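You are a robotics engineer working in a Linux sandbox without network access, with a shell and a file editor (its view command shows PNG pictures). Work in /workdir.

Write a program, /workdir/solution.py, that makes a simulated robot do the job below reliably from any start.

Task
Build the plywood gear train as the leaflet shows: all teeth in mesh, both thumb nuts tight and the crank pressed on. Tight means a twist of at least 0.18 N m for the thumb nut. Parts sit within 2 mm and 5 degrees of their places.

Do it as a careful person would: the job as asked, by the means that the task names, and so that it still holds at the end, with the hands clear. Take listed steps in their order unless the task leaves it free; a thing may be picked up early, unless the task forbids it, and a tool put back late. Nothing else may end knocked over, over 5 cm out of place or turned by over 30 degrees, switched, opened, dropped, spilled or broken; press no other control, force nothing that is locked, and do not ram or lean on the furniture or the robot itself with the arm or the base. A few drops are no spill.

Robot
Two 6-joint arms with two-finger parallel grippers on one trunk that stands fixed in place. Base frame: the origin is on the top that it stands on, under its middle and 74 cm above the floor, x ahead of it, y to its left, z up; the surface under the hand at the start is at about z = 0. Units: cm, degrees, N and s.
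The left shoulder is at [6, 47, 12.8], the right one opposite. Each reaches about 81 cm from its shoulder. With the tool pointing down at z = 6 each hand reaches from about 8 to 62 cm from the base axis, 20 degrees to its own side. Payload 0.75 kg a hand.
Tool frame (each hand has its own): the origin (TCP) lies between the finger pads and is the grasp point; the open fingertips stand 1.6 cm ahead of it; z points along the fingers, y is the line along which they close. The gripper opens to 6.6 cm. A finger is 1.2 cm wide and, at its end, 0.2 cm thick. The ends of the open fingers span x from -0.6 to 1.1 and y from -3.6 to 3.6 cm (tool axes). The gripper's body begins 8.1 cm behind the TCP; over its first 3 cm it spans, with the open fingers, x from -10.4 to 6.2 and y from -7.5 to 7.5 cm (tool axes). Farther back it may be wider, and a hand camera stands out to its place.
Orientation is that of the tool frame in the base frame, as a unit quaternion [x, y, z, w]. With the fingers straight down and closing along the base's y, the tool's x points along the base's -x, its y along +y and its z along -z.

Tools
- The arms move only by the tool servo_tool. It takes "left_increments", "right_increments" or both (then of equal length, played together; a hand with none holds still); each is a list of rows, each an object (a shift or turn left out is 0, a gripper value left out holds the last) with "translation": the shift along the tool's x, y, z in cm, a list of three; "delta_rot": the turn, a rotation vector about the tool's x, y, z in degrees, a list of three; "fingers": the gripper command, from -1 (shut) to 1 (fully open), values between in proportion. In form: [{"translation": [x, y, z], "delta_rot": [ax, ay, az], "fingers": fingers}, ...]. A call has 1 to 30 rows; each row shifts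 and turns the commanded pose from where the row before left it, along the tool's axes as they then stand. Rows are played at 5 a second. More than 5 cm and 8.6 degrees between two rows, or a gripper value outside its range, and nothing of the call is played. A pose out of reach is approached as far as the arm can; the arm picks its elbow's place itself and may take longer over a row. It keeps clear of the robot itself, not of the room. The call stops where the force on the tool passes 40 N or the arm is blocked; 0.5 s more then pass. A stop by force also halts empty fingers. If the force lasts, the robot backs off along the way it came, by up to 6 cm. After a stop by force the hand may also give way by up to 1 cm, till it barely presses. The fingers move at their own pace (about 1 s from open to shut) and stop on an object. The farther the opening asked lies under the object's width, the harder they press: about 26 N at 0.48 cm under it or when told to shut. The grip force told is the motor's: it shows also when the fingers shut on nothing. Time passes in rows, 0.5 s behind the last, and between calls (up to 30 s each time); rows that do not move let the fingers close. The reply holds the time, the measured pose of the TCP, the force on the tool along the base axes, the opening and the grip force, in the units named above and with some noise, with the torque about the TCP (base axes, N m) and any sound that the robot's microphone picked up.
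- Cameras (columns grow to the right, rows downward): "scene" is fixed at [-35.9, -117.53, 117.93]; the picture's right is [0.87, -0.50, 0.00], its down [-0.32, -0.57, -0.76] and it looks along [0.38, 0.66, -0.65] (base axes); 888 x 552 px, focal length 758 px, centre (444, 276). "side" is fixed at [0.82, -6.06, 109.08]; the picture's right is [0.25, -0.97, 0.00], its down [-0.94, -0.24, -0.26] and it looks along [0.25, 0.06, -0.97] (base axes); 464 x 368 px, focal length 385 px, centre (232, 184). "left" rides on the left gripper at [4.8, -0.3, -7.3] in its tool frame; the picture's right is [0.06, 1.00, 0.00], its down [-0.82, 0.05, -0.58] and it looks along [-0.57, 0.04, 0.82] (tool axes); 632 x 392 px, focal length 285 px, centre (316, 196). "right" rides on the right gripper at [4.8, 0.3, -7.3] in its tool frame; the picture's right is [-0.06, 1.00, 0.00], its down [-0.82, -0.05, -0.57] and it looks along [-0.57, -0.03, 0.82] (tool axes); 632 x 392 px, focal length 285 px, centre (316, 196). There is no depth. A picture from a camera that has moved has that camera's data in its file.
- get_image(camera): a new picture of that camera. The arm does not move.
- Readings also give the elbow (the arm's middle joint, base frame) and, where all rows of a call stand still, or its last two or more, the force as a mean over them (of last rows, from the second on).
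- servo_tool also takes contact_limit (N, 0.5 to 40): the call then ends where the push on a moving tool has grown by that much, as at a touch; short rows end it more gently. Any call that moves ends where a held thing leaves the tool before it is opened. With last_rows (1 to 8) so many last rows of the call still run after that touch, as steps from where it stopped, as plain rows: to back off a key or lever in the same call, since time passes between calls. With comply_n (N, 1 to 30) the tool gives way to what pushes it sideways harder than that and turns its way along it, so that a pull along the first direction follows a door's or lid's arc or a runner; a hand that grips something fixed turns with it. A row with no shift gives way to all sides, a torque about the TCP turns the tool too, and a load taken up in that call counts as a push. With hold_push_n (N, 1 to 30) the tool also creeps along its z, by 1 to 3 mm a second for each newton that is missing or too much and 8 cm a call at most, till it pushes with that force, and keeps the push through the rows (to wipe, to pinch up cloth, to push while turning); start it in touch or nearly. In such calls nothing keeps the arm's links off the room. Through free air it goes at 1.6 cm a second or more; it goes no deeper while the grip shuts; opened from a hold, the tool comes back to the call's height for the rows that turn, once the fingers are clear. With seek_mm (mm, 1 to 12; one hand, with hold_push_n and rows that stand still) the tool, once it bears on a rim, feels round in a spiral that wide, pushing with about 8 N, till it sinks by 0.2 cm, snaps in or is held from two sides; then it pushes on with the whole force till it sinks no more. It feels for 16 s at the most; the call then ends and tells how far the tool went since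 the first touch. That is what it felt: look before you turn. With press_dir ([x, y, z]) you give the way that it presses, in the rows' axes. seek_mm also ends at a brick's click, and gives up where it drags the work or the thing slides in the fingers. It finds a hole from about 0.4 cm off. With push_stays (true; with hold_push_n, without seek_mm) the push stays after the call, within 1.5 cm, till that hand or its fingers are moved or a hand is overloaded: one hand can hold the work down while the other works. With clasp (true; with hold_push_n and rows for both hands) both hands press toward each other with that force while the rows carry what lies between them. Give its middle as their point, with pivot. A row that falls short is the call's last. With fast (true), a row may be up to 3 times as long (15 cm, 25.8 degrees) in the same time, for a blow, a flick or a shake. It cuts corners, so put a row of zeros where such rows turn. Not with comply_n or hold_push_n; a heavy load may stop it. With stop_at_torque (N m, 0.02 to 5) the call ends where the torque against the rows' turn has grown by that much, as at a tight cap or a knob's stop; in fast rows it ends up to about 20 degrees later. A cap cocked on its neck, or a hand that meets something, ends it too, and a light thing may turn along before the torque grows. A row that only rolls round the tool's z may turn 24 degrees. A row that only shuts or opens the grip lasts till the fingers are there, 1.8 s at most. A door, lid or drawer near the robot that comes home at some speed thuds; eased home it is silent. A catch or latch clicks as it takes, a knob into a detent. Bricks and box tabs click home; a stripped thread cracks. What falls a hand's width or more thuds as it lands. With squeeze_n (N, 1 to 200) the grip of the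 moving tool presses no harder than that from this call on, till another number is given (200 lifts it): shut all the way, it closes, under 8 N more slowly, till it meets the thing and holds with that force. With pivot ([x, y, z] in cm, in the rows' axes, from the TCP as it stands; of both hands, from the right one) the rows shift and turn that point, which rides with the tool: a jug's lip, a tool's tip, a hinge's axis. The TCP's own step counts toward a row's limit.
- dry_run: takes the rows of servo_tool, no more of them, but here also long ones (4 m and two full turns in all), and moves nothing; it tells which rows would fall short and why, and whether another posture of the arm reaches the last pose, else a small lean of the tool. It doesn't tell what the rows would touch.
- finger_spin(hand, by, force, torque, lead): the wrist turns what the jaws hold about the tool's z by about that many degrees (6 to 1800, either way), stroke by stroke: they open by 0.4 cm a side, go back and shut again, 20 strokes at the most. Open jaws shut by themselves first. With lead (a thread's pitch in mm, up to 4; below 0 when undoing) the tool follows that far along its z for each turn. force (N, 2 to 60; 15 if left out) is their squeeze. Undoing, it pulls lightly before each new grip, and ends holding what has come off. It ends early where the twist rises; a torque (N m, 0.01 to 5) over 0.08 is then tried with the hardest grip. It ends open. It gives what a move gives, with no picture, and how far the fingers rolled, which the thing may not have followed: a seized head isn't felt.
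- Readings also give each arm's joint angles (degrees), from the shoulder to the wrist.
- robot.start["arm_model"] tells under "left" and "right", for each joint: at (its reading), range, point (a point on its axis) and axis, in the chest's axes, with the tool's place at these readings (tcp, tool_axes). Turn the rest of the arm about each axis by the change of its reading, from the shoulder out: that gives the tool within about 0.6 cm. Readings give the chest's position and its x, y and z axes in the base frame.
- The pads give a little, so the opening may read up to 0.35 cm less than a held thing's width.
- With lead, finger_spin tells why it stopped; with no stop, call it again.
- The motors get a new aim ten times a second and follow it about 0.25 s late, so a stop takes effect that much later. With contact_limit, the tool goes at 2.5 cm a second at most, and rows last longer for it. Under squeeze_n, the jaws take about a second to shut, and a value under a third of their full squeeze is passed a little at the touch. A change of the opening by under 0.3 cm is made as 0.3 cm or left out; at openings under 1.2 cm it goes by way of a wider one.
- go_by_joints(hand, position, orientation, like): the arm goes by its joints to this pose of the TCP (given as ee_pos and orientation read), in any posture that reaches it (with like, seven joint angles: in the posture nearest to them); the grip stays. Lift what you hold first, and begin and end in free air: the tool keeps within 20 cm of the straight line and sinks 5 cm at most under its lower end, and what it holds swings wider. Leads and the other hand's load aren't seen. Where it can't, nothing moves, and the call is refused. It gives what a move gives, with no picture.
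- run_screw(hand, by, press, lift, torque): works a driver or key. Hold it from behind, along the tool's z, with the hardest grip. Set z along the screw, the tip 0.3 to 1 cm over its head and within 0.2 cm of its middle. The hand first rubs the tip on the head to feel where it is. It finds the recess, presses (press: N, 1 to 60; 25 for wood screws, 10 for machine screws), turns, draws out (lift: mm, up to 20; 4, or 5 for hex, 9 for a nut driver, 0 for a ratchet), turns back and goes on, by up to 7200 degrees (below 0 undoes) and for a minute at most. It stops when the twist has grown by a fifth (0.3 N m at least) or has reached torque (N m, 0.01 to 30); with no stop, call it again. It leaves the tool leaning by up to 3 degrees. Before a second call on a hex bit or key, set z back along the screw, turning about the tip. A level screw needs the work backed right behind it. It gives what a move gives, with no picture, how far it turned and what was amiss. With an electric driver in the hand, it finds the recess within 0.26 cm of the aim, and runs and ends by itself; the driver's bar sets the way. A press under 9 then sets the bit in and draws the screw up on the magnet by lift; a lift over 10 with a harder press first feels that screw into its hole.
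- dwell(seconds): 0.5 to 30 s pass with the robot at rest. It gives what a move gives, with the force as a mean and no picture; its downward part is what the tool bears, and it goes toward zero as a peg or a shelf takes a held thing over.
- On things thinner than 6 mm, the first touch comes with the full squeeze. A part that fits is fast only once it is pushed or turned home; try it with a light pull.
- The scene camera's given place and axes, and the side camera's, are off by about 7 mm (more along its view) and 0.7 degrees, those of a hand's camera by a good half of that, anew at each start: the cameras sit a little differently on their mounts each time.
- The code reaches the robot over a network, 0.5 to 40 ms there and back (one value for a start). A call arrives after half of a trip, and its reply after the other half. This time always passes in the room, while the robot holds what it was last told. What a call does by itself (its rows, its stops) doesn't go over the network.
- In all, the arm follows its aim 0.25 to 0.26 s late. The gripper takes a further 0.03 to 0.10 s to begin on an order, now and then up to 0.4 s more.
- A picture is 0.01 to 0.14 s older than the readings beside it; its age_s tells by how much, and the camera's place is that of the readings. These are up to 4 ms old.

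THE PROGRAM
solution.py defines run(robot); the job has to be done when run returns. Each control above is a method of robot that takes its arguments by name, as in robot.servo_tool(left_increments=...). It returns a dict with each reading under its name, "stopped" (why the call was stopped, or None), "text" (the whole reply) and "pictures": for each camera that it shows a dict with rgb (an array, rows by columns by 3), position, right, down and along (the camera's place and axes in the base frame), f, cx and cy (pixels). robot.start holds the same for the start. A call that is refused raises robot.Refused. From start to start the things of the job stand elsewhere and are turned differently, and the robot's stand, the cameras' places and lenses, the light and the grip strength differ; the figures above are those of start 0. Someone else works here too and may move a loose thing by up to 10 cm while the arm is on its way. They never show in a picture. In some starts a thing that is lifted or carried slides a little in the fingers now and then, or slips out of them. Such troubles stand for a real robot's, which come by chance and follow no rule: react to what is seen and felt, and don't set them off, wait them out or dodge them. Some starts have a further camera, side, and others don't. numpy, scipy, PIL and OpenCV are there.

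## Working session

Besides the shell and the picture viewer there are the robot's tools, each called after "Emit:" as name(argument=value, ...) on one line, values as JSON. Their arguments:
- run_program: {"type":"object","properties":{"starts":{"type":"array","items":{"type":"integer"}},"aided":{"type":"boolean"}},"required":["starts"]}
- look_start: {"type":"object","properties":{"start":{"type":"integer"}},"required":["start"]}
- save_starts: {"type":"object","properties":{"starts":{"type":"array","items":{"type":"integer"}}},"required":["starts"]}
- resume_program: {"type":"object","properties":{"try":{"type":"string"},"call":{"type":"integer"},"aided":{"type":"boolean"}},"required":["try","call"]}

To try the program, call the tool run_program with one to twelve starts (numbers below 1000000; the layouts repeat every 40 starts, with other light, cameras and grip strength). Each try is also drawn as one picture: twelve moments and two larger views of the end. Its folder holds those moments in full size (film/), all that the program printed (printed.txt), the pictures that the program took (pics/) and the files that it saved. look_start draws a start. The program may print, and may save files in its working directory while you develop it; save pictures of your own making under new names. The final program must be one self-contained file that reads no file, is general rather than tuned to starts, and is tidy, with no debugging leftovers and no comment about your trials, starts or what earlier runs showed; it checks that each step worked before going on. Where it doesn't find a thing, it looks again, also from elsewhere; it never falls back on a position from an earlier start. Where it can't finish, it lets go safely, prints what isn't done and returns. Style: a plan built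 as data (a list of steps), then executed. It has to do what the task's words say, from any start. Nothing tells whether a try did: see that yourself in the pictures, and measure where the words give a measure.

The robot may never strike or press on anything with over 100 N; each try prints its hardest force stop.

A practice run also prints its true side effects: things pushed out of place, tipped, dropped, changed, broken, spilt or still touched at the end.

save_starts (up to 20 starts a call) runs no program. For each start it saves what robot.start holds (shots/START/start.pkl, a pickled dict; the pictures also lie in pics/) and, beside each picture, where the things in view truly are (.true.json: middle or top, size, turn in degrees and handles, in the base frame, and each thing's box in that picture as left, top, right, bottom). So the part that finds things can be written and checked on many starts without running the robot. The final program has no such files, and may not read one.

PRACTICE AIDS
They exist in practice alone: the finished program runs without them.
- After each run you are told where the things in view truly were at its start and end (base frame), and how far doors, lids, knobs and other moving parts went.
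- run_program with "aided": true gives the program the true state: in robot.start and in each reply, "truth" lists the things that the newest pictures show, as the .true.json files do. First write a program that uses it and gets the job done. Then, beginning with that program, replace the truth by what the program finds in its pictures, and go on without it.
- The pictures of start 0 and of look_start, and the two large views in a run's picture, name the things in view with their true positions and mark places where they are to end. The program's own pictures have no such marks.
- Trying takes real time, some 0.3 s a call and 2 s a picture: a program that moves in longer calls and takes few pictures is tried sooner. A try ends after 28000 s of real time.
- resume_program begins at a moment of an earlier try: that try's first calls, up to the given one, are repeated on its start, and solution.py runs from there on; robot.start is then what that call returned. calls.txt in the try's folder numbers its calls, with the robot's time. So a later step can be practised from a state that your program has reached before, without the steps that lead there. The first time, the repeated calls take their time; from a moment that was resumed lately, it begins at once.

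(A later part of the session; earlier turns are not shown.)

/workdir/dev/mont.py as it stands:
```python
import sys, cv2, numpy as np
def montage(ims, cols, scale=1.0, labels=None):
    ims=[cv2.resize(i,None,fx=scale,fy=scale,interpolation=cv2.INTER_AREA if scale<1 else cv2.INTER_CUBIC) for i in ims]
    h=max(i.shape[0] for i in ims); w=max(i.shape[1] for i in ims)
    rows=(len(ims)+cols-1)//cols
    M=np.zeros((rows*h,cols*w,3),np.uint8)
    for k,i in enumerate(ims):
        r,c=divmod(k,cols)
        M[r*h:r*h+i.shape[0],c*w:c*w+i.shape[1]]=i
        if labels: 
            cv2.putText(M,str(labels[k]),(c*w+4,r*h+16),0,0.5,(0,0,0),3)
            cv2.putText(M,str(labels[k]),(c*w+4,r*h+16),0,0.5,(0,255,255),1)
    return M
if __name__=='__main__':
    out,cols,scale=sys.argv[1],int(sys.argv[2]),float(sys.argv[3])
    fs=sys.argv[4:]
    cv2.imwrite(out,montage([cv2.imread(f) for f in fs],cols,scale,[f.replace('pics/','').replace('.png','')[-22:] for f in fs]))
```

```bash
cd /workdir; ls -R runs/004_start0 | head -80; cat runs/004_start0/calls.txt | head -30; python3 - <<'E'
import cv2,glob,sys
sys.path.insert(0,'/workdir/dev')
from mont import montage
fs=sorted(glob.glob('/workdir/runs/004_start0/pics/*left.png'))
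print(fs)
ims=[cv2.imread(f)[::-1,::-1] for f in fs]
cv2.imwrite('/workdir/tmp/m.png',montage(ims[1:7],2,1.5))
E
```

```text
runs/004_start0:
calls.txt
film
film.png
pics
printed.txt
solution.py

runs/004_start0/film:
00_0s.png
01_0s.png
02_5s.png
03_5s.png
04_5s.png
05_11s.png
06_11s.png
07_17s.png
08_17s.png
09_17s.png
10_17s.png
11_17s.png

runs/004_start0/pics:
000_left.json
000_left.png
000_right.json
000_right.png
000_scene.json
000_scene.png
000_side.json
000_side.png
003_left.json
003_left.png
006_left.json
006_left.png
008_left.json
008_left.png
010_left.json
010_left.png
012_left.json
012_left.png
014_left.json
014_left.png
017_left.json
017_left.png
019_left.json
019_left.png
021_left.json
021_left.png
023_left.json
023_left.png
1 1.8 s servo_tool
2 3.3 s servo_tool
3 3.3 s get_image
4 5.2 s servo_tool
5 5.2 s get_image
6 6.4 s servo_tool
7 6.4 s get_image
8 7.5 s servo_tool
9 7.5 s get_image
10 8.9 s servo_tool
11 9.0 s get_image
12 10.1 s servo_tool
13 10.2 s get_image
14 11.3 s servo_tool
15 11.3 s get_image
16 12.9 s servo_tool
17 12.9 s get_image
18 14.0 s servo_tool
19 14.0 s get_image
20 15.1 s servo_tool
21 15.1 s get_image
22 17.4 s servo_tool
['/workdir/runs/004_start0/pics/000_left.png', '/workdir/runs/004_start0/pics/003_left.png', '/workdir/runs/004_start0/pics/006_left.png', '/workdir/runs/004_start0/pics/008_left.png', '/workdir/runs/004_start0/pics/010_left.png', '/workdir/runs/004_start0/pics/012_left.png', '/workdir/runs/004_start0/pics/014_left.png', '/workdir/runs/004_start0/pics/017_left.png', '/workdir/runs/004_start0/pics/019_left.png', '/workdir/runs/004_start0/pics/021_left.png', '/workdir/runs/004_start0/pics/023_left.png']
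```

View /workdir/tmp/m.png

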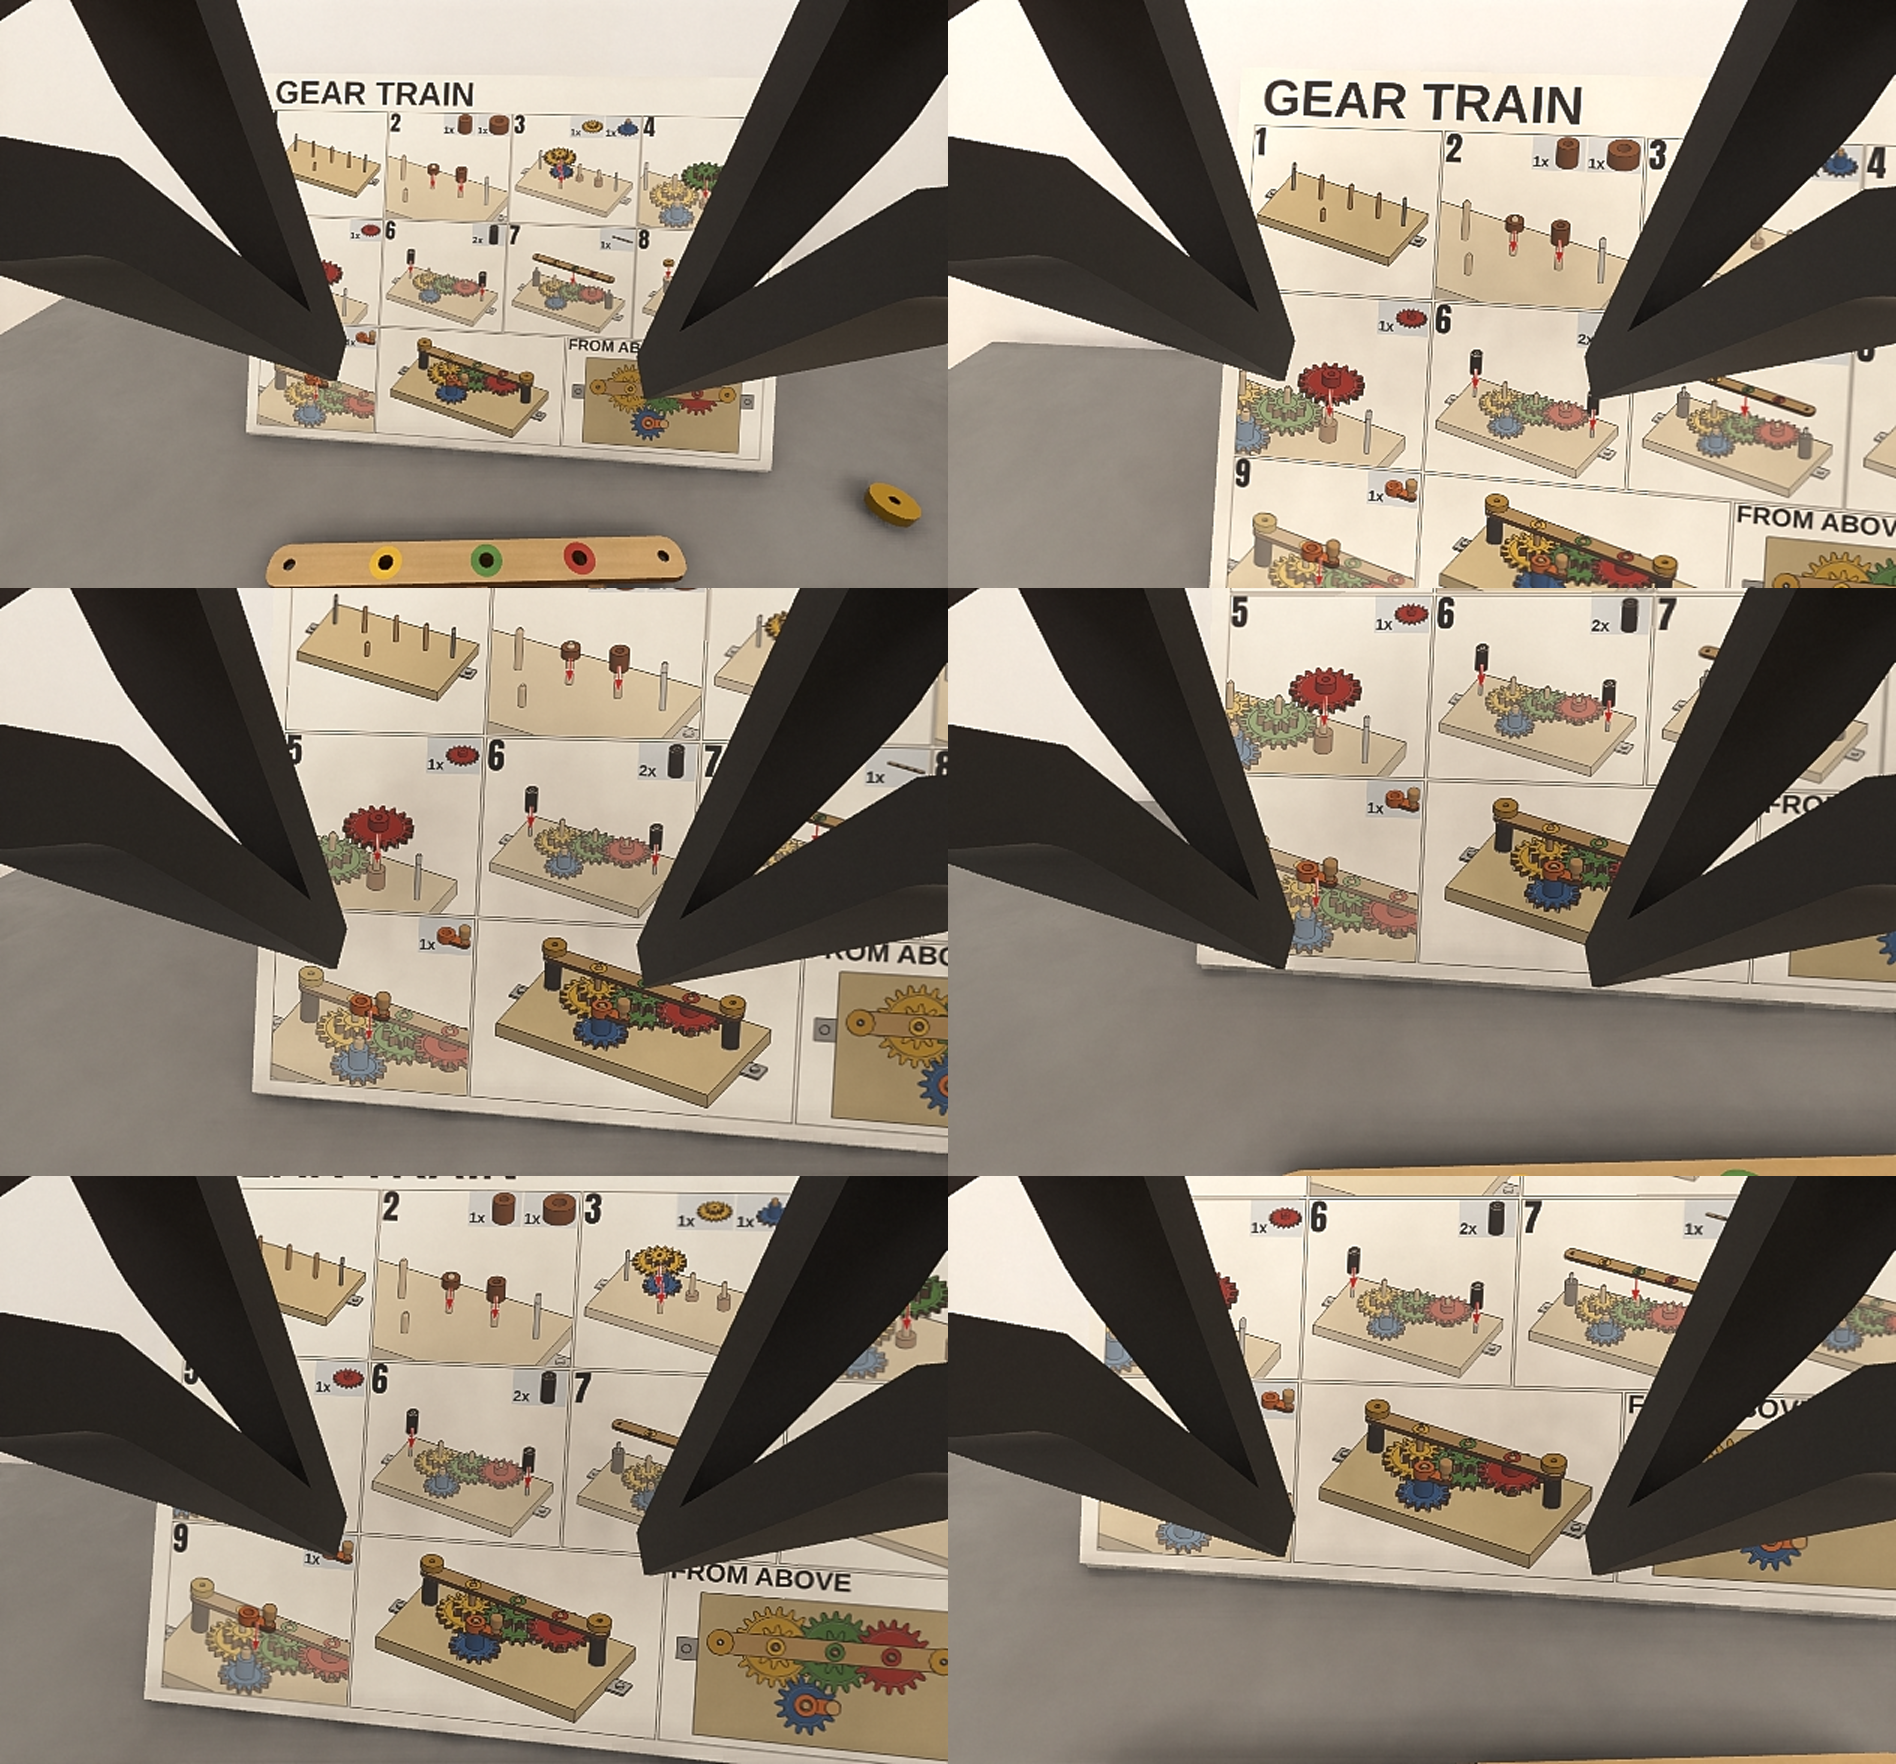

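```bash
cd /workdir
cat > solution.py <<'E'
import numpy as np, json, pickle
from scipy.spatial.transform import Rotation as Rot
DOWN=np.diag([-1.,1,-1])
SH={'left':np.array([6,47,12.8]),'right':np.array([6,-47,12.8])}
def pose(r,h): return np.array(r[h+'_ee_pos']),Rot.from_quat(r[h+'_orientation']).as_matrix()
Ry=lambda a:Rot.from_euler('y',a,degrees=True).as_matrix()
Rz=lambda a:Rot.from_euler('z',a,degrees=True).as_matrix()
def ori(yaw,tilt=0): return Rz(yaw)@Ry(-tilt)@DOWN
def run(robot):
    cmd={h:pose(robot.start,h) for h in('left','right')}
    log=[]
    def move(h,p,R,fingers=None,**kw):
        p0,R0=cmd[h]; p=np.array(p,float)
        d=np.linalg.norm(p-20*R[:,2]-SH[h])
        assert d<60,(p,d)
        rv=Rot.from_matrix(R0.T@R).as_rotvec()
        n=int(max(1,np.ceil(np.linalg.norm(p-p0)/3),np.ceil(np.degrees(np.linalg.norm(rv))/8)))
        rows=[];Rc=R0
        for i in range(n):
            rows.append(dict(translation=list(Rc.T@(p-p0)/n),delta_rot=list(np.degrees(rv)/n)))
            if fingers is not None: rows[-1]['fingers']=fingers
            Rc=Rc@Rot.from_rotvec(rv/n).as_matrix()
        r=robot.servo_tool(**{h+'_increments':rows},**kw)
        cmd[h]=(p,R)
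        pm,Rm=pose(r,h)
        print(h,'cmd',p.round(2),'err',(pm-p).round(2),'rot err',np.degrees(Rot.from_matrix(Rm@R.T).as_rotvec()).round(2),r[h+'_contact_force'],r['stopped'],r['time_s'],'d',round(d,1))
        last[0]=r
        return r
    last=[None]
    def shot(h,tag):
        r=robot.get_image(camera=h)
        log.append(dict(tag=tag,hand=h,pic=r['pictures'][h],reading={k:v for k,v in last[0].items() if k!='pictures'}))
    def view(h,target,yaw,tilt,dist,tag,below=18):
        R=ori(yaw,tilt)
        a=np.radians(35-below)
        ray=R@np.array([-np.sin(a),0,np.cos(a)])
        p=np.array(target)-ray*dist-R@np.array([4.8,0,-7.3])
        move(h,p,R); shot(h,tag)
    T={}
    for t in robot.start['truth']: T.setdefault(t['name'],[]).append(np.array(t['centre']))
    move('left',[30,30,22],DOWN)
    h='right'
    move(h,[35,-25,22],DOWN)
    move(h,[48,-10,22],ori(15,25)); shot(h,'leaf')
    move(h,[51,-10,19],ori(15,25)); shot(h,'leaf')
    move(h,[51,-10,15],ori(15,25)); shot(h,'leaf')
    move(h,[40,-25,15],DOWN)
    for yaw,tilt in ((0,0),(60,0),(120,0),(-60,0),(0,30),(60,30)):
        view(h,T['orange crank'][0],yaw,tilt,13,'crank',below=25)
    view(h,T['thumb nut'][1],40,0,12,'nut',below=30)
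    view(h,T['thumb nut'][1],40,30,11,'nut',below=20)
    move(h,[30,-20,16],ori(45))
    for yaw,tilt,dist in ((45,0,28),(0,0,28),(90,0,28),(45,25,26),(0,25,24),(90,25,26)):
        view(h,[31,-5,1],yaw,tilt,dist,'base',below=25)
    view(h,[35,-13,5],45,20,13,'stud',below=20)
    move(h,[25,-20,16],ori(45))
    view(h,T['black pillar'][0],45,0,15,'pillar',below=30)
    move(h,[20,-28,16],ori(45))
    view(h,T['red gear'][0],60,0,14,'red',below=30)
    move(h,[30,-30,20],DOWN)
    h='left'
    for n in ('green gear','blue gear','tall spacer','short spacer','yellow gear'):
        view(h,T[n][0],-30,0,15,n,below=30)
        view(h,T[n][0],-30,30,14,n,below=20)
        p,R=cmd[h]; move(h,p+[0,0,6],R)
    move(h,[32,10,14],ori(-40))
    for yaw,tilt,dist in ((-45,0,28),(0,0,28),(-90,0,28),(-45,25,26)):
        view(h,[31,0,1],yaw,tilt,dist,'base',below=25)
    move(h,[34,5,14],ori(-45))
    for ax in range(3):
        for s in (1,1,1,1,1,-1,-1,-1,-1,-1,-1,-1):
            p,R=cmd[h]; p=p.copy(); p[ax]+=0.15*s; move(h,p,R)
    for i in range(3): move(h,*cmd[h])
    for f in (0.5,0,-0.5,-1):
        r=move(h,*cmd[h],fingers=f); print(r[h+'_width'],r[h+'_grip_force']); shot(h,'fingers')
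    pickle.dump(log,open('log.pkl','wb'))
E
```

```text
(no output)
```

Emit:
run_program(starts=[0], aided=true)

```text
start 0: the program crashed; ended at 75 s after 73 calls; force stops 0; side effects: none; picture: runs/005_start0/film.png
truly, at the start (base frame, cm): short spacer middle [28.4, 14.0, 0.6], turned 21.0 degrees; tall spacer middle [28.4, 27.4, 1.1], turned -133.0 degrees; black pillar middle [21.4, -11.8, 2.1], turned -52.0 degrees; black pillar middle [16.8, -8.5, 2.1], turned -48.0 degrees; blue gear middle [23.8, 39.9, 2.2], turned 75.0 degrees; yellow gear middle [16.9, 4.9, 0.9], turned 123.0 degrees; green gear middle [38.7, 23.9, 0.9], turned 99.0 degrees; red gear middle [5.0, -28.8, 0.9], turned 130.0 degrees; gear bridge middle [48.7, 4.6, 1.7], turned -86.0 degrees; thumb nut middle [54.5, -24.2, 0.7], turned 37.0 degrees; thumb nut middle [35.1, -27.7, 0.7], turned -39.0 degrees; orange crank middle [47.6, -31.4, 1.0], turned -18.0 degrees; bridge rest middle [48.7, 4.6, 0.7], turned -86.0 degrees; leaflet middle [67.6, 3.1, 13.3], turned -92.0 degrees
truly, at the end (base frame, cm): short spacer middle [28.4, 14.0, 0.6], turned 21.0 degrees; tall spacer middle [28.4, 27.4, 1.1], turned -133.0 degrees; black pillar middle [21.4, -11.8, 2.1], turned -52.0 degrees; black pillar middle [16.8, -8.5, 2.1], turned -48.0 degrees; blue gear middle [23.8, 39.9, 2.2], turned 75.0 degrees; yellow gear middle [16.9, 4.9, 0.9], turned 123.0 degrees; green gear middle [38.7, 23.9, 0.9], turned 99.0 degrees; red gear middle [5.0, -28.8, 0.9], turned 130.0 degrees; gear bridge middle [48.7, 4.6, 1.7], turned -86.0 degrees; thumb nut middle [54.5, -24.2, 0.7], turned 37.0 degrees; thumb nut middle [35.1, -27.7, 0.7], turned -39.0 degrees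; orange crank middle [47.6, -31.4, 1.0], turned -18.0 degrees; bridge rest middle [48.7, 4.6, 0.7], turned -86.0 degrees; leaflet middle [67.6, 3.1, 13.3], turned -92.0 degrees
3.7, -3.8] None 52.5 d 40.1
left cmd [41.72 22.15  8.54] err [-0.65  0.48  0.18] rot err [-0.32  0.56  0.45] [-8.9, 5.1, -0.4] None 54.5 d 46.3
left cmd [36.89 24.95  6.88] err [0.   0.06 0.09] rot err [0.03 0.36 0.22] [7.3, -4.6, -1.4] None 56.1 d 30.2
left cmd [36.89 24.95 12.88] err [-0.26  0.25 -0.77] rot err [0.11 0.98 0.56] [0.2, 0.3, -5.4] None 57.0 d 33.0
left cmd [26.82 38.15  9.84] err [ 0.12 -0.45 -0.03] rot err [-0.92 -0.35  0.34] [6.0, -4.6, 0.1] None 58.8 d 28.3
left cmd [21.99 40.95  8.18] err [ 0.   -0.16  0.03] rot err [-0.49  0.02 -0.  ] [1.9, -2.3, 2.2] None 60.1 d 14.7
left cmd [21.99 40.95 14.18] err [-0.34 -0.1  -0.67] rot err [-0.7   0.27 -0.34] [-0.4, 0.9, -4.7] None 61.0 d 20.1
left cmd [31.42 25.65  8.74] err [-0.37  0.45  0.05] rot err [-0.28 -0.16  0.2 ] [-4.7, 5.1, -2.1] None 62.9 d 36.8
left cmd [26.59 28.45  7.08] err [ 0.14 -0.13  0.1 ] rot err [-0.3  -0.    0.65] [4.6, -4.1, 1.0] None 64.3 d 21.5
left cmd [26.59 28.45 13.08] err [-0.28  0.24 -0.64] rot err [0.25 0.22 0.66] [0.7, 1.1, -4.5] None 65.2 d 25.2
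left cmd [31.42 12.25  8.24] err [-0.24  0.4   0.09] rot err [ 0.24 -0.42  0.68] [-4.7, 7.4, -1.3] None 66.9 d 45.7
left cmd [26.59 15.05  6.58] err [ 0.19 -0.07 -0.04] rot err [0.48 0.02 0.48] [3.4, -6.7, -0.1] None 68.3 d 31.5
left cmd [26.59 15.05 12.58] err [-0.12  0.53 -0.73] rot err [0.92 0.01 0.24] [0.6, 0.9, -5.1] None 69.2 d 34.1
left cmd [19.92  3.15  8.54] err [0.25 0.54 0.09] rot err [ 0.29 -0.67  0.68] [-2.7, 10.1, -1.7] None 70.7 d 48.6
left cmd [15.09  5.95  6.88] err [ 0.25 -0.02 -0.29] rot err [ 0.91 -0.33  0.4 ] [1.1, -8.9, -1.2] None 72.0 d 37.8
left cmd [15.09  5.95 12.88] err [ 0.3   0.52 -0.97] rot err [ 1.38 -0.71  0.53] [1.1, 1.3, -4.0] None 73.0 d 40.0
left cmd [32. 10. 14.] err [-0.3   0.72 -0.04] rot err [ 0.18 -0.19  0.23] [-6.7, 8.7, -2.3] None 74.7 d 49.9
Traceback (most recent call last):
  File "solution.py", line 68, in run
    view(h,[31,0,1],yaw,tilt,dist,'base',below=25)
    ~~~~^^^^^^^^^^^^^^^^^^^^^^^^^^^^^^^^^^^^^^^^^^
  File "solution.py", line 38, in view
    move(h,p,R); shot(h,tag)
    ~~~~^^^^^^^
  File "solution.py", line 15, in move
    assert d<60,(p,d)
           ^^^^
AssertionError: (array([30.95605404,  0.04394596, 21.27461708]), np.float64(60.31980986498704))
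```

```bash
cd /workdir; head -40 runs/005_start0/printed.txt; python3 - <<'E'
import cv2,glob,sys
sys.path.insert(0,'/workdir/dev')
from mont import montage
fs=sorted(glob.glob('/workdir/runs/005_start0/pics/*right.png'))
print(fs)
ims=[cv2.imread(f)[::-1,::-1] for f in fs]
cv2.imwrite('/workdir/tmp/m.png',montage(ims[1:13],3,1.0,[f[-13:-10] for f in fs[1:13]]))
cv2.imwrite('/workdir/tmp/m2.png',montage(ims[12:],3,1.0,[f[-13:-10] for f in fs[12:]]))
fs=sorted(glob.glob('/workdir/runs/005_start0/pics/*left.png'))
ims=[cv2.imread(f)[::-1,::-1] for f in fs]
cv2.imwrite('/workdir/tmp/m3.png',montage([i[130:,120:520] for i in ims[1:]],4,1.2,[f[-12:-9] for f in fs[1:]]))
E
```

```text
left cmd [30. 30. 22.] err [-0.01 -0.1   0.07] rot err [-0.23  0.34  0.  ] [6.0, -5.2, 3.5] None 1.8 d 41.4
right cmd [ 35. -25.  22.] err [ 0.09  0.15 -0.05] rot err [0.   0.34 0.  ] [6.7, 6.8, 3.0] None 3.1 d 46.7
right cmd [ 48. -10.  22.] err [-0.18 -0.35 -0.04] rot err [-0.01  0.91 -0.61] [-9.0, -10.4, -5.9] None 5.0 d 55.7
right cmd [ 51. -10.  19.] err [-0.35  0.01 -0.09] rot err [-0.28  0.51 -0.21] [-11.1, -9.6, -4.7] None 6.0 d 56.2
right cmd [ 51. -10.  15.] err [-0.22  0.21  0.32] rot err [0.11 0.19 0.33] [2.5, 3.6, 3.5] None 6.9 d 54.6
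right cmd [ 40. -25.  15.] err [ 0.12  0.31 -0.53] rot err [0.23 0.34 0.11] [8.9, 6.3, 0.6] None 8.8 d 46.2
right cmd [ 50.14 -31.4    6.5 ] err [-0.48  0.19  0.05] rot err [0.46 0.57 0.11] [-10.2, -2.6, -0.4] None 10.3 d 48.8
right cmd [ 48.87 -29.2    6.5 ] err [ 0.08 -0.03 -0.25] rot err [ 0.42  0.64 -1.02] [6.1, 2.3, 1.2] None 12.5 d 48.4
right cmd [ 46.33 -29.2    6.5 ] err [ 0.05 -0.06 -0.58] rot err [ 0.26  0.91 -0.57] [10.9, 3.7, -1.4] None 14.6 d 46.2
right cmd [ 48.87 -33.6    6.5 ] err [-0.58  0.41 -0.09] rot err [0.7  0.52 0.67] [-10.3, -3.5, -0.7] None 19.7 d 47.0
right cmd [ 47.05 -31.4    7.04] err [ 0.04 -0.08 -0.5 ] rot err [ 0.77  1.04 -1.1 ] [9.2, 4.1, -2.0] None 22.2 d 36.6
right cmd [ 47.33 -31.88   7.04] err [-0.57  0.29 -0.05] rot err [ 0.52  0.46 -0.05] [-8.5, -0.5, 1.4] None 24.3 d 38.7
right cmd [ 37.98 -25.29   5.35] err [-0.28 -0.11  0.27] rot err [ 0.62 -0.02 -0.01] [-6.3, -5.1, 0.5] None 25.8 d 40.6
right cmd [ 35.12 -27.68   4.56] err [-0.13  0.49 -0.05] rot err [-0.05  0.49  0.24] [5.0, 5.5, -1.8] None 27.3 d 26.6
right cmd [ 30. -20.  16.] err [-0.2  -0.25  0.17] rot err [ 0.19 -0.17  0.03] [-5.1, -5.7, -2.2] None 28.8 d 42.9
right cmd [30.96 -5.04 21.27] err [ 0.   -0.2  -0.07] rot err [-0.41  0.08  0.18] [-6.0, -11.9, -4.9] None 30.5 d 56.5
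right cmd [30.94 -5.   21.27] err [ 0.11 -0.1   0.03] rot err [-0.23 -0.11  0.  ] [-7.5, -13.4, -4.7] None 32.2 d 56.5
right cmd [31.   -5.06 21.27] err [ 0.08 -0.03  0.02] rot err [-0.16 -0.16 -0.65] [-0.4, -1.7, -0.4] None 35.2 d 56.5
right cmd [ 25.71 -10.29  17.71] err [ 0.34  0.08 -0.31] rot err [-0.64  0.21  0.3 ] [5.1, 7.1, 1.2] None 37.1 d 40.8
right cmd [24.67 -5.   16.07] err [ 0.18 -0.45 -0.05] rot err [-0.45 -0.29 -0.1 ] [-0.7, -9.9, -1.9] None 38.9 d 48.2
right cmd [ 31.   -12.48  17.71] err [-0.3  -0.16  0.07] rot err [-0.17 -0.23 -0.47] [-6.3, -6.2, -2.2] None 41.8 d 42.8
right cmd [ 34.68 -13.32  10.43] err [ 0.24 -0.04  0.48] rot err [ 0.34 -0.31 -0.05] [0.4, -2.1, 3.2] None 43.5 d 40.9
right cmd [ 25. -20.  16.] err [ 0.2  -0.09  0.01] rot err [ 0.19 -0.17 -0.23] [6.0, 6.7, 0.5] None 45.1 d 40.4
right cmd [23.87 -9.33  9.74] err [-0.1  -0.5   0.01] rot err [-0.15  0.06  0.28] [-3.2, -8.7, -1.8] None 46.6 d 45.0
right cmd [ 20. -28.  16.] err [0.05 0.56 0.05] rot err [ 0.3  -0.12 -0.08] [3.2, 5.7, 0.9] None 48.5 d 33.1
right cmd [  6.79 -25.7    7.55] err [0.3  0.01 0.35] rot err [ 0.87 -0.82 -0.25] [0.9, 1.1, 3.6] None 50.2 d 25.9
right cmd [ 30. -30.  20.] err [-0.34 -0.21 -0.16] rot err [0.11 0.23 0.69] [-5.6, -3.7, -3.8] None 52.5 d 40.1
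left cmd [41.72 22.15  8.54] err [-0.65  0.48  0.18] rot err [-0.32  0.56  0.45] [-8.9, 5.1, -0.4] None 54.5 d 46.3
left cmd [36.89 24.95  6.88] err [0.   0.06 0.09] rot err [0.03 0.36 0.22] [7.3, -4.6, -1.4] None 56.1 d 30.2
left cmd [36.89 24.95 12.88] err [-0.26  0.25 -0.77] rot err [0.11 0.98 0.56] [0.2, 0.3, -5.4] None 57.0 d 33.0
left cmd [26.82 38.15  9.84] err [ 0.12 -0.45 -0.03] rot err [-0.92 -0.35  0.34] [6.0, -4.6, 0.1] None 58.8 d 28.3
left cmd [21.99 40.95  8.18] err [ 0.   -0.16  0.03] rot err [-0.49  0.02 -0.  ] [1.9, -2.3, 2.2] None 60.1 d 14.7
left cmd [21.99 40.95 14.18] err [-0.34 -0.1  -0.67] rot err [-0.7   0.27 -0.34] [-0.4, 0.9, -4.7] None 61.0 d 20.1
left cmd [31.42 25.65  8.74] err [-0.37  0.45  0.05] rot err [-0.28 -0.16  0.2 ] [-4.7, 5.1, -2.1] None 62.9 d 36.8
left cmd [26.59 28.45  7.08] err [ 0.14 -0.13  0.1 ] rot err [-0.3  -0.    0.65] [4.6, -4.1, 1.0] None 64.3 d 21.5
left cmd [26.59 28.45 13.08] err [-0.28  0.24 -0.64] rot err [0.25 0.22 0.66] [0.7, 1.1, -4.5] None 65.2 d 25.2
left cmd [31.42 12.25  8.24] err [-0.24  0.4   0.09] rot err [ 0.24 -0.42  0.68] [-4.7, 7.4, -1.3] None 66.9 d 45.7
left cmd [26.59 15.05  6.58] err [ 0.19 -0.07 -0.04] rot err [0.48 0.02 0.48] [3.4, -6.7, -0.1] None 68.3 d 31.5
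left cmd [26.59 15.05 12.58] err [-0.12  0.53 -0.73] rot err [0.92 0.01 0.24] [0.6, 0.9, -5.1] None 69.2 d 34.1
left cmd [19.92  3.15  8.54] err [0.25 0.54 0.09] rot err [ 0.29 -0.67  0.68] [-2.7, 10.1, -1.7] None 70.7 d 48.6
['/workdir/runs/005_start0/pics/000_right.png', '/workdir/runs/005_start0/pics/005_right.png', '/workdir/runs/005_start0/pics/007_right.png', '/workdir/runs/005_start0/pics/009_right.png', '/workdir/runs/005_start0/pics/013_right.png', '/workdir/runs/005_start0/pics/015_right.png', '/workdir/runs/005_start0/pics/017_right.png', '/workdir/runs/005_start0/pics/020_right.png', '/workdir/runs/005_start0/pics/022_right.png', '/workdir/runs/005_start0/pics/024_right.png', '/workdir/runs/005_start0/pics/027_right.png', '/workdir/runs/005_start0/pics/029_right.png', '/workdir/runs/005_start0/pics/032_right.png', '/workdir/runs/005_start0/pics/035_right.png', '/workdir/runs/005_start0/pics/037_right.png', '/workdir/runs/005_start0/pics/039_right.png', '/workdir/runs/005_start0/pics/042_right.png', '/workdir/runs/005_start0/pics/044_right.png', '/workdir/runs/005_start0/pics/046_right.png', '/workdir/runs/005_start0/pics/050_right.png', '/workdir/runs/005_start0/pics/054_right.png']
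```

View /workdir/tmp/m.png

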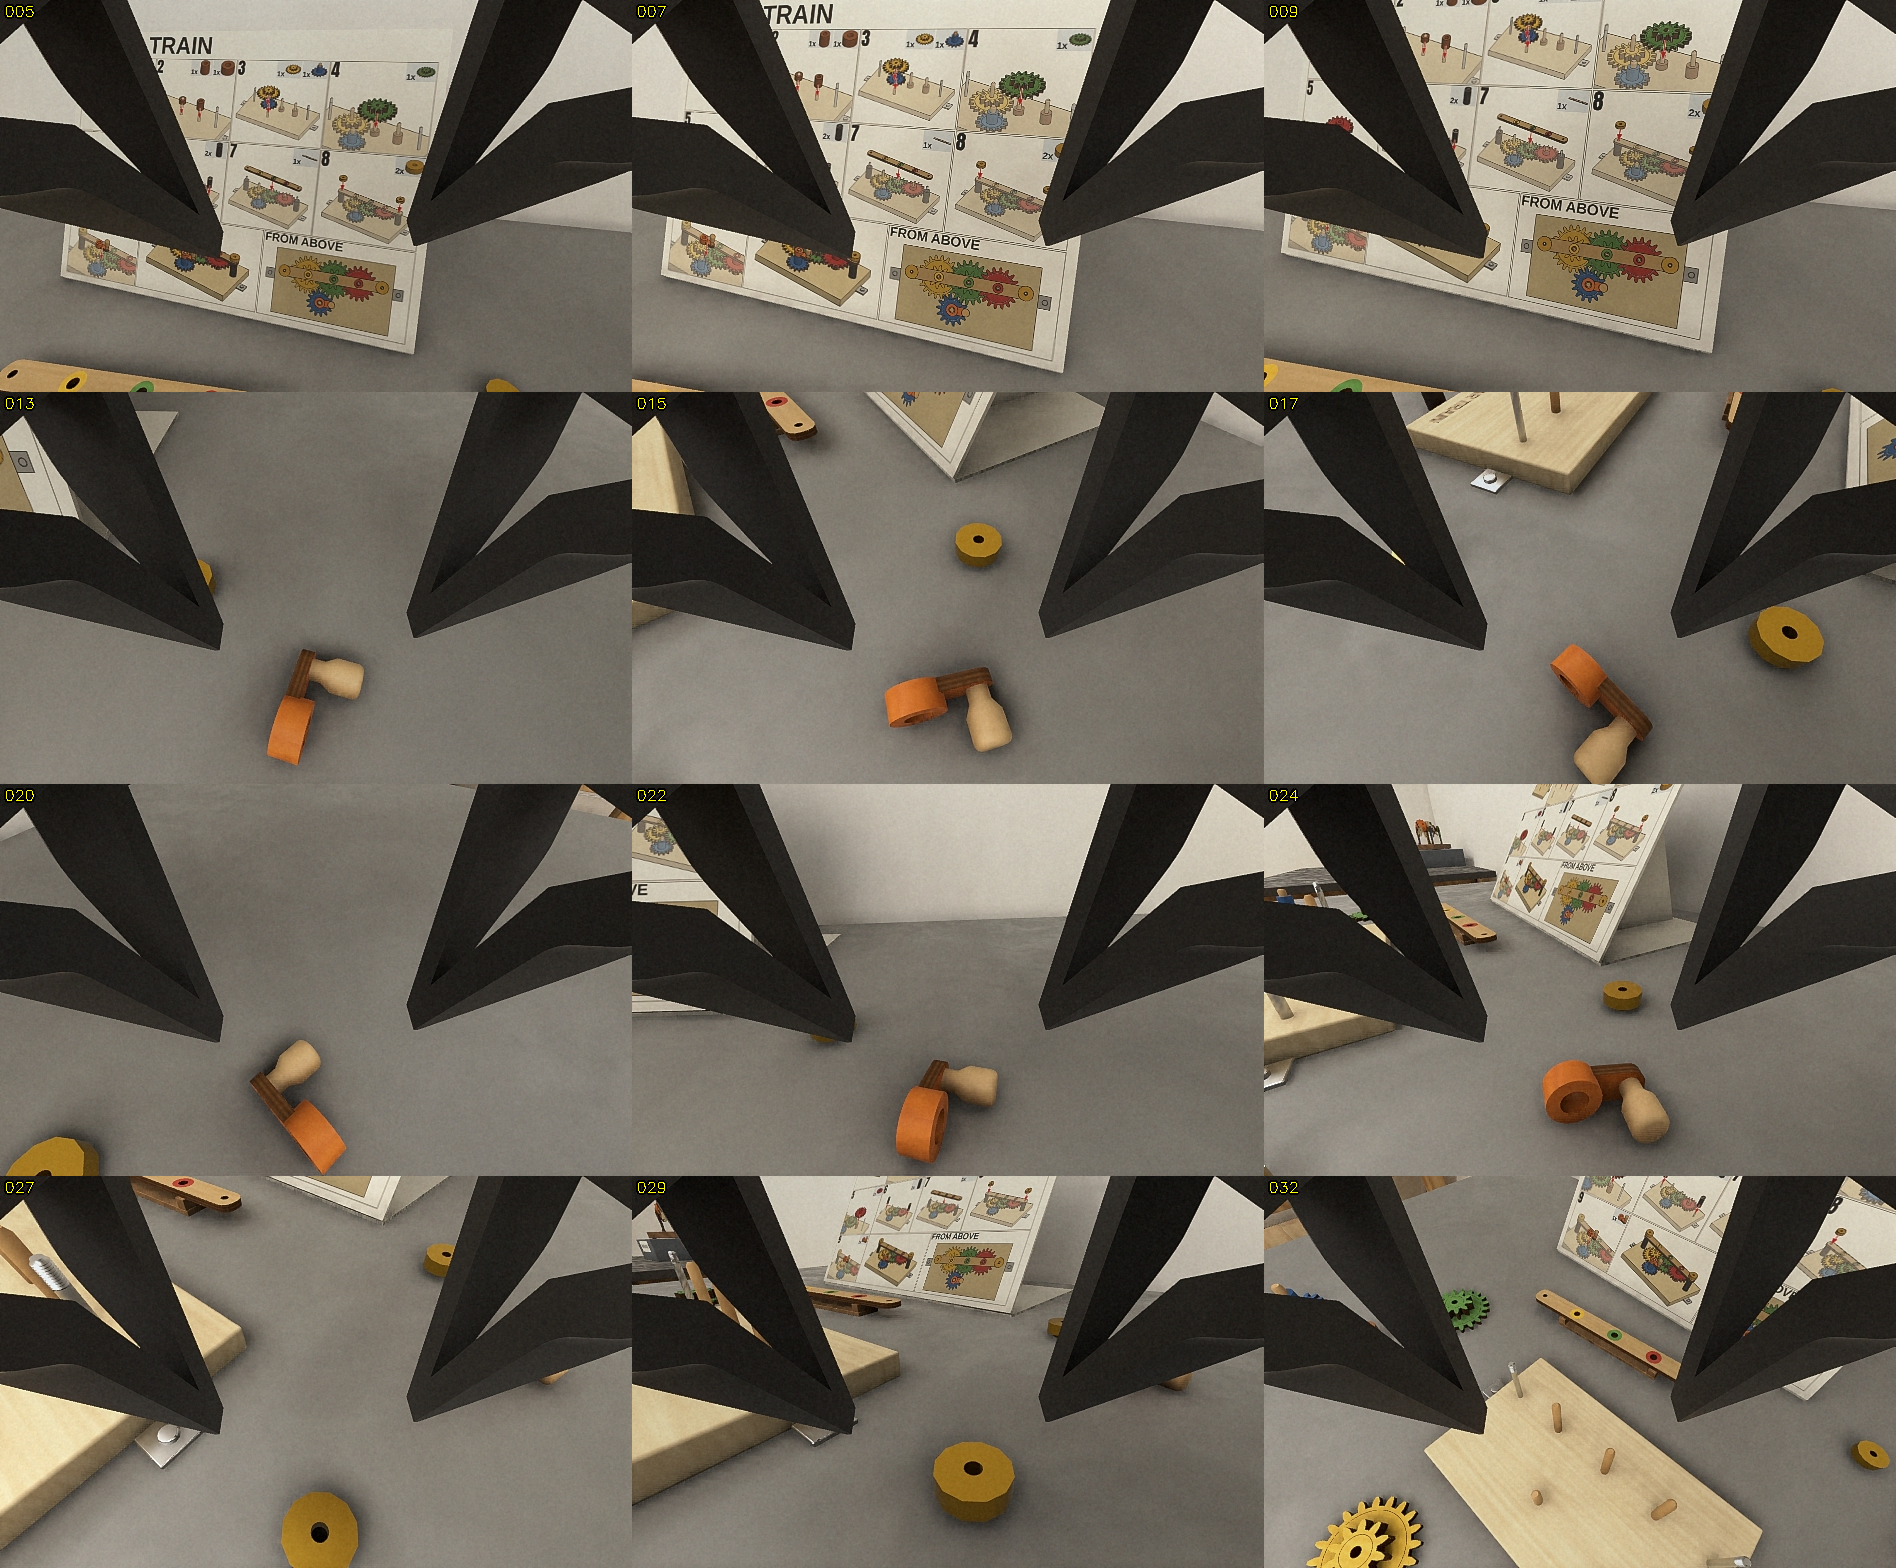

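View /workdir/tmp/m2.png

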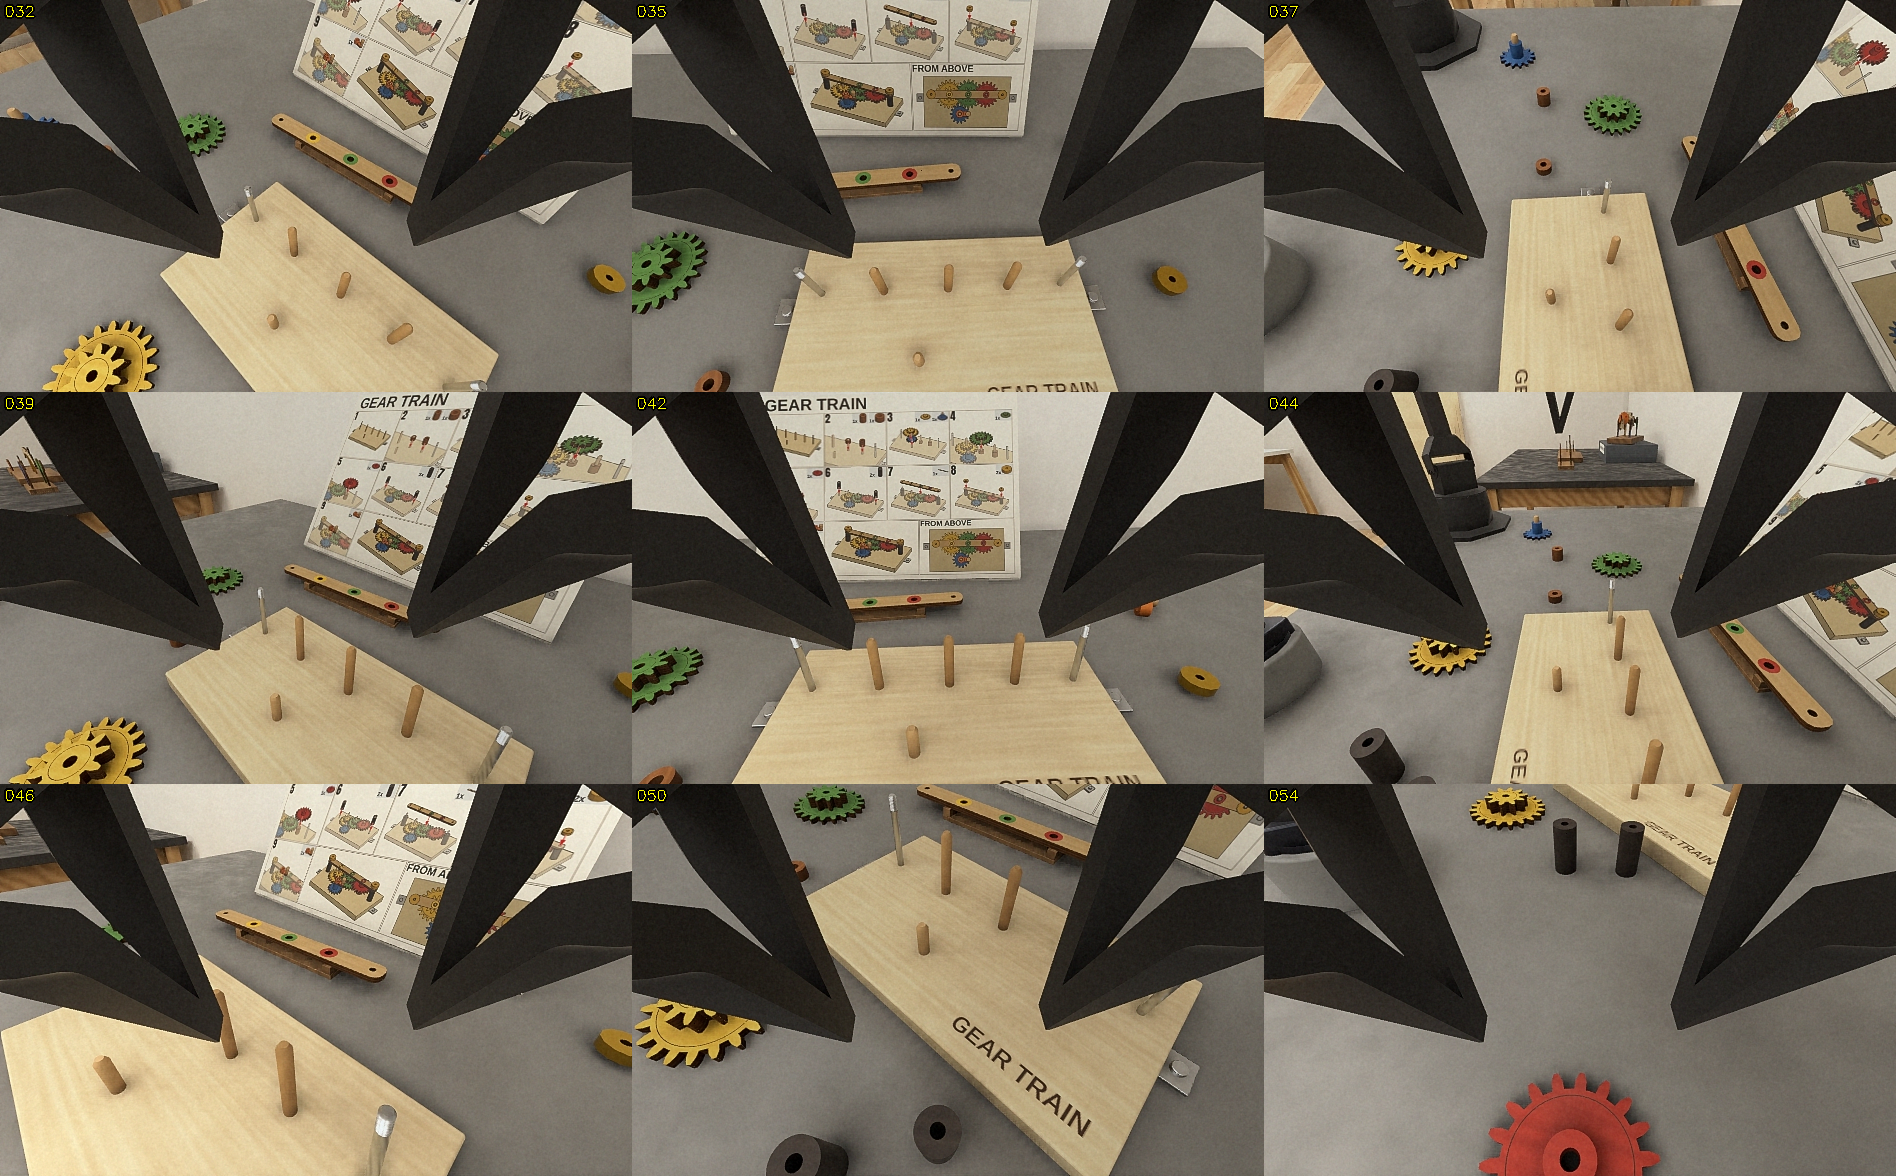

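View /workdir/tmp/m3.png

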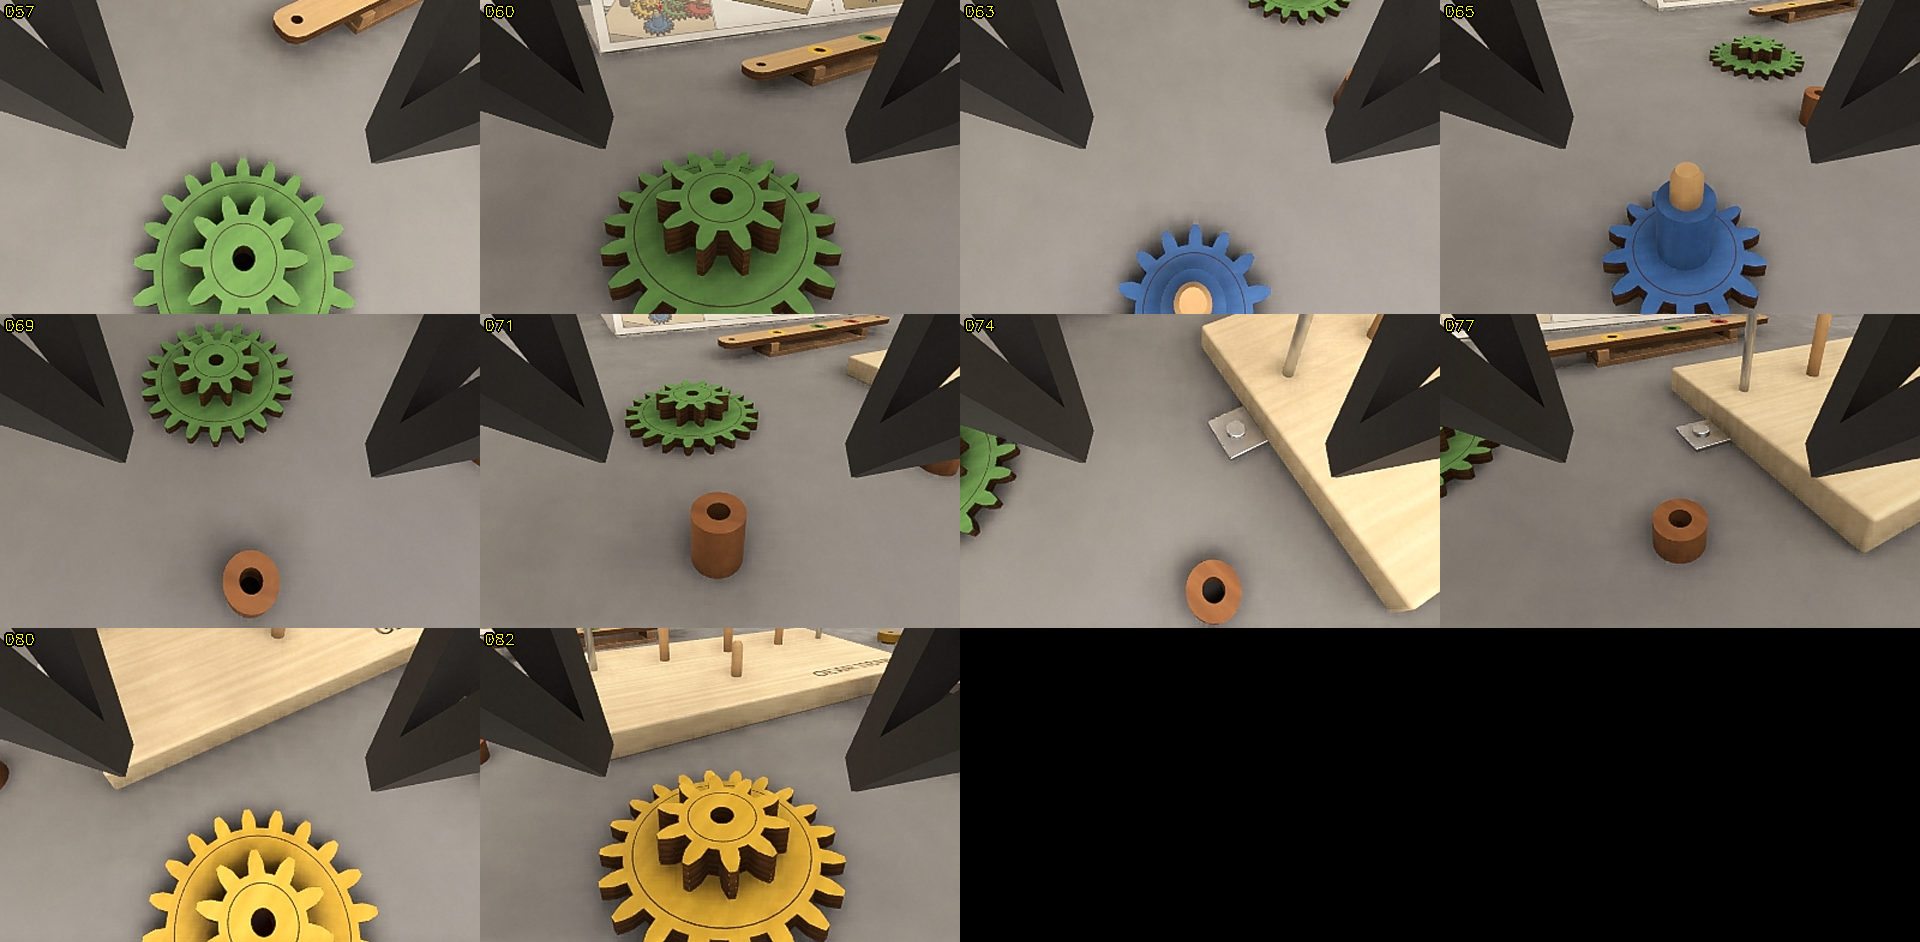

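```bash
cd /workdir; python3 - <<'E'
import cv2,glob,sys
sys.path.insert(0,'/workdir/dev')
from mont import montage
def c(n,h,x,y,w=160,hh=130):
    im=cv2.imread(f'/workdir/runs/005_start0/pics/{n:03d}_{h}.png')[::-1,::-1]
    return im[max(0,y-hh//2):y+hh//2,max(0,x-w//2):x+w//2]
ims=[c(46,'right',350,325),c(46,'right',150,290),c(27,'right',80,90),c(13,'right',315,315),c(15,'right',315,315),c(24,'right',340,315),c(29,'right',340,305),c(65,'left',325,310),c(77,'left',300,75),c(57,'left',323,327),c(71,'left',320,315),c(60,'left',400,190)]
cv2.imwrite('/workdir/tmp/m.png',montage(ims,4,3))
E
```

```text
(no output)
```

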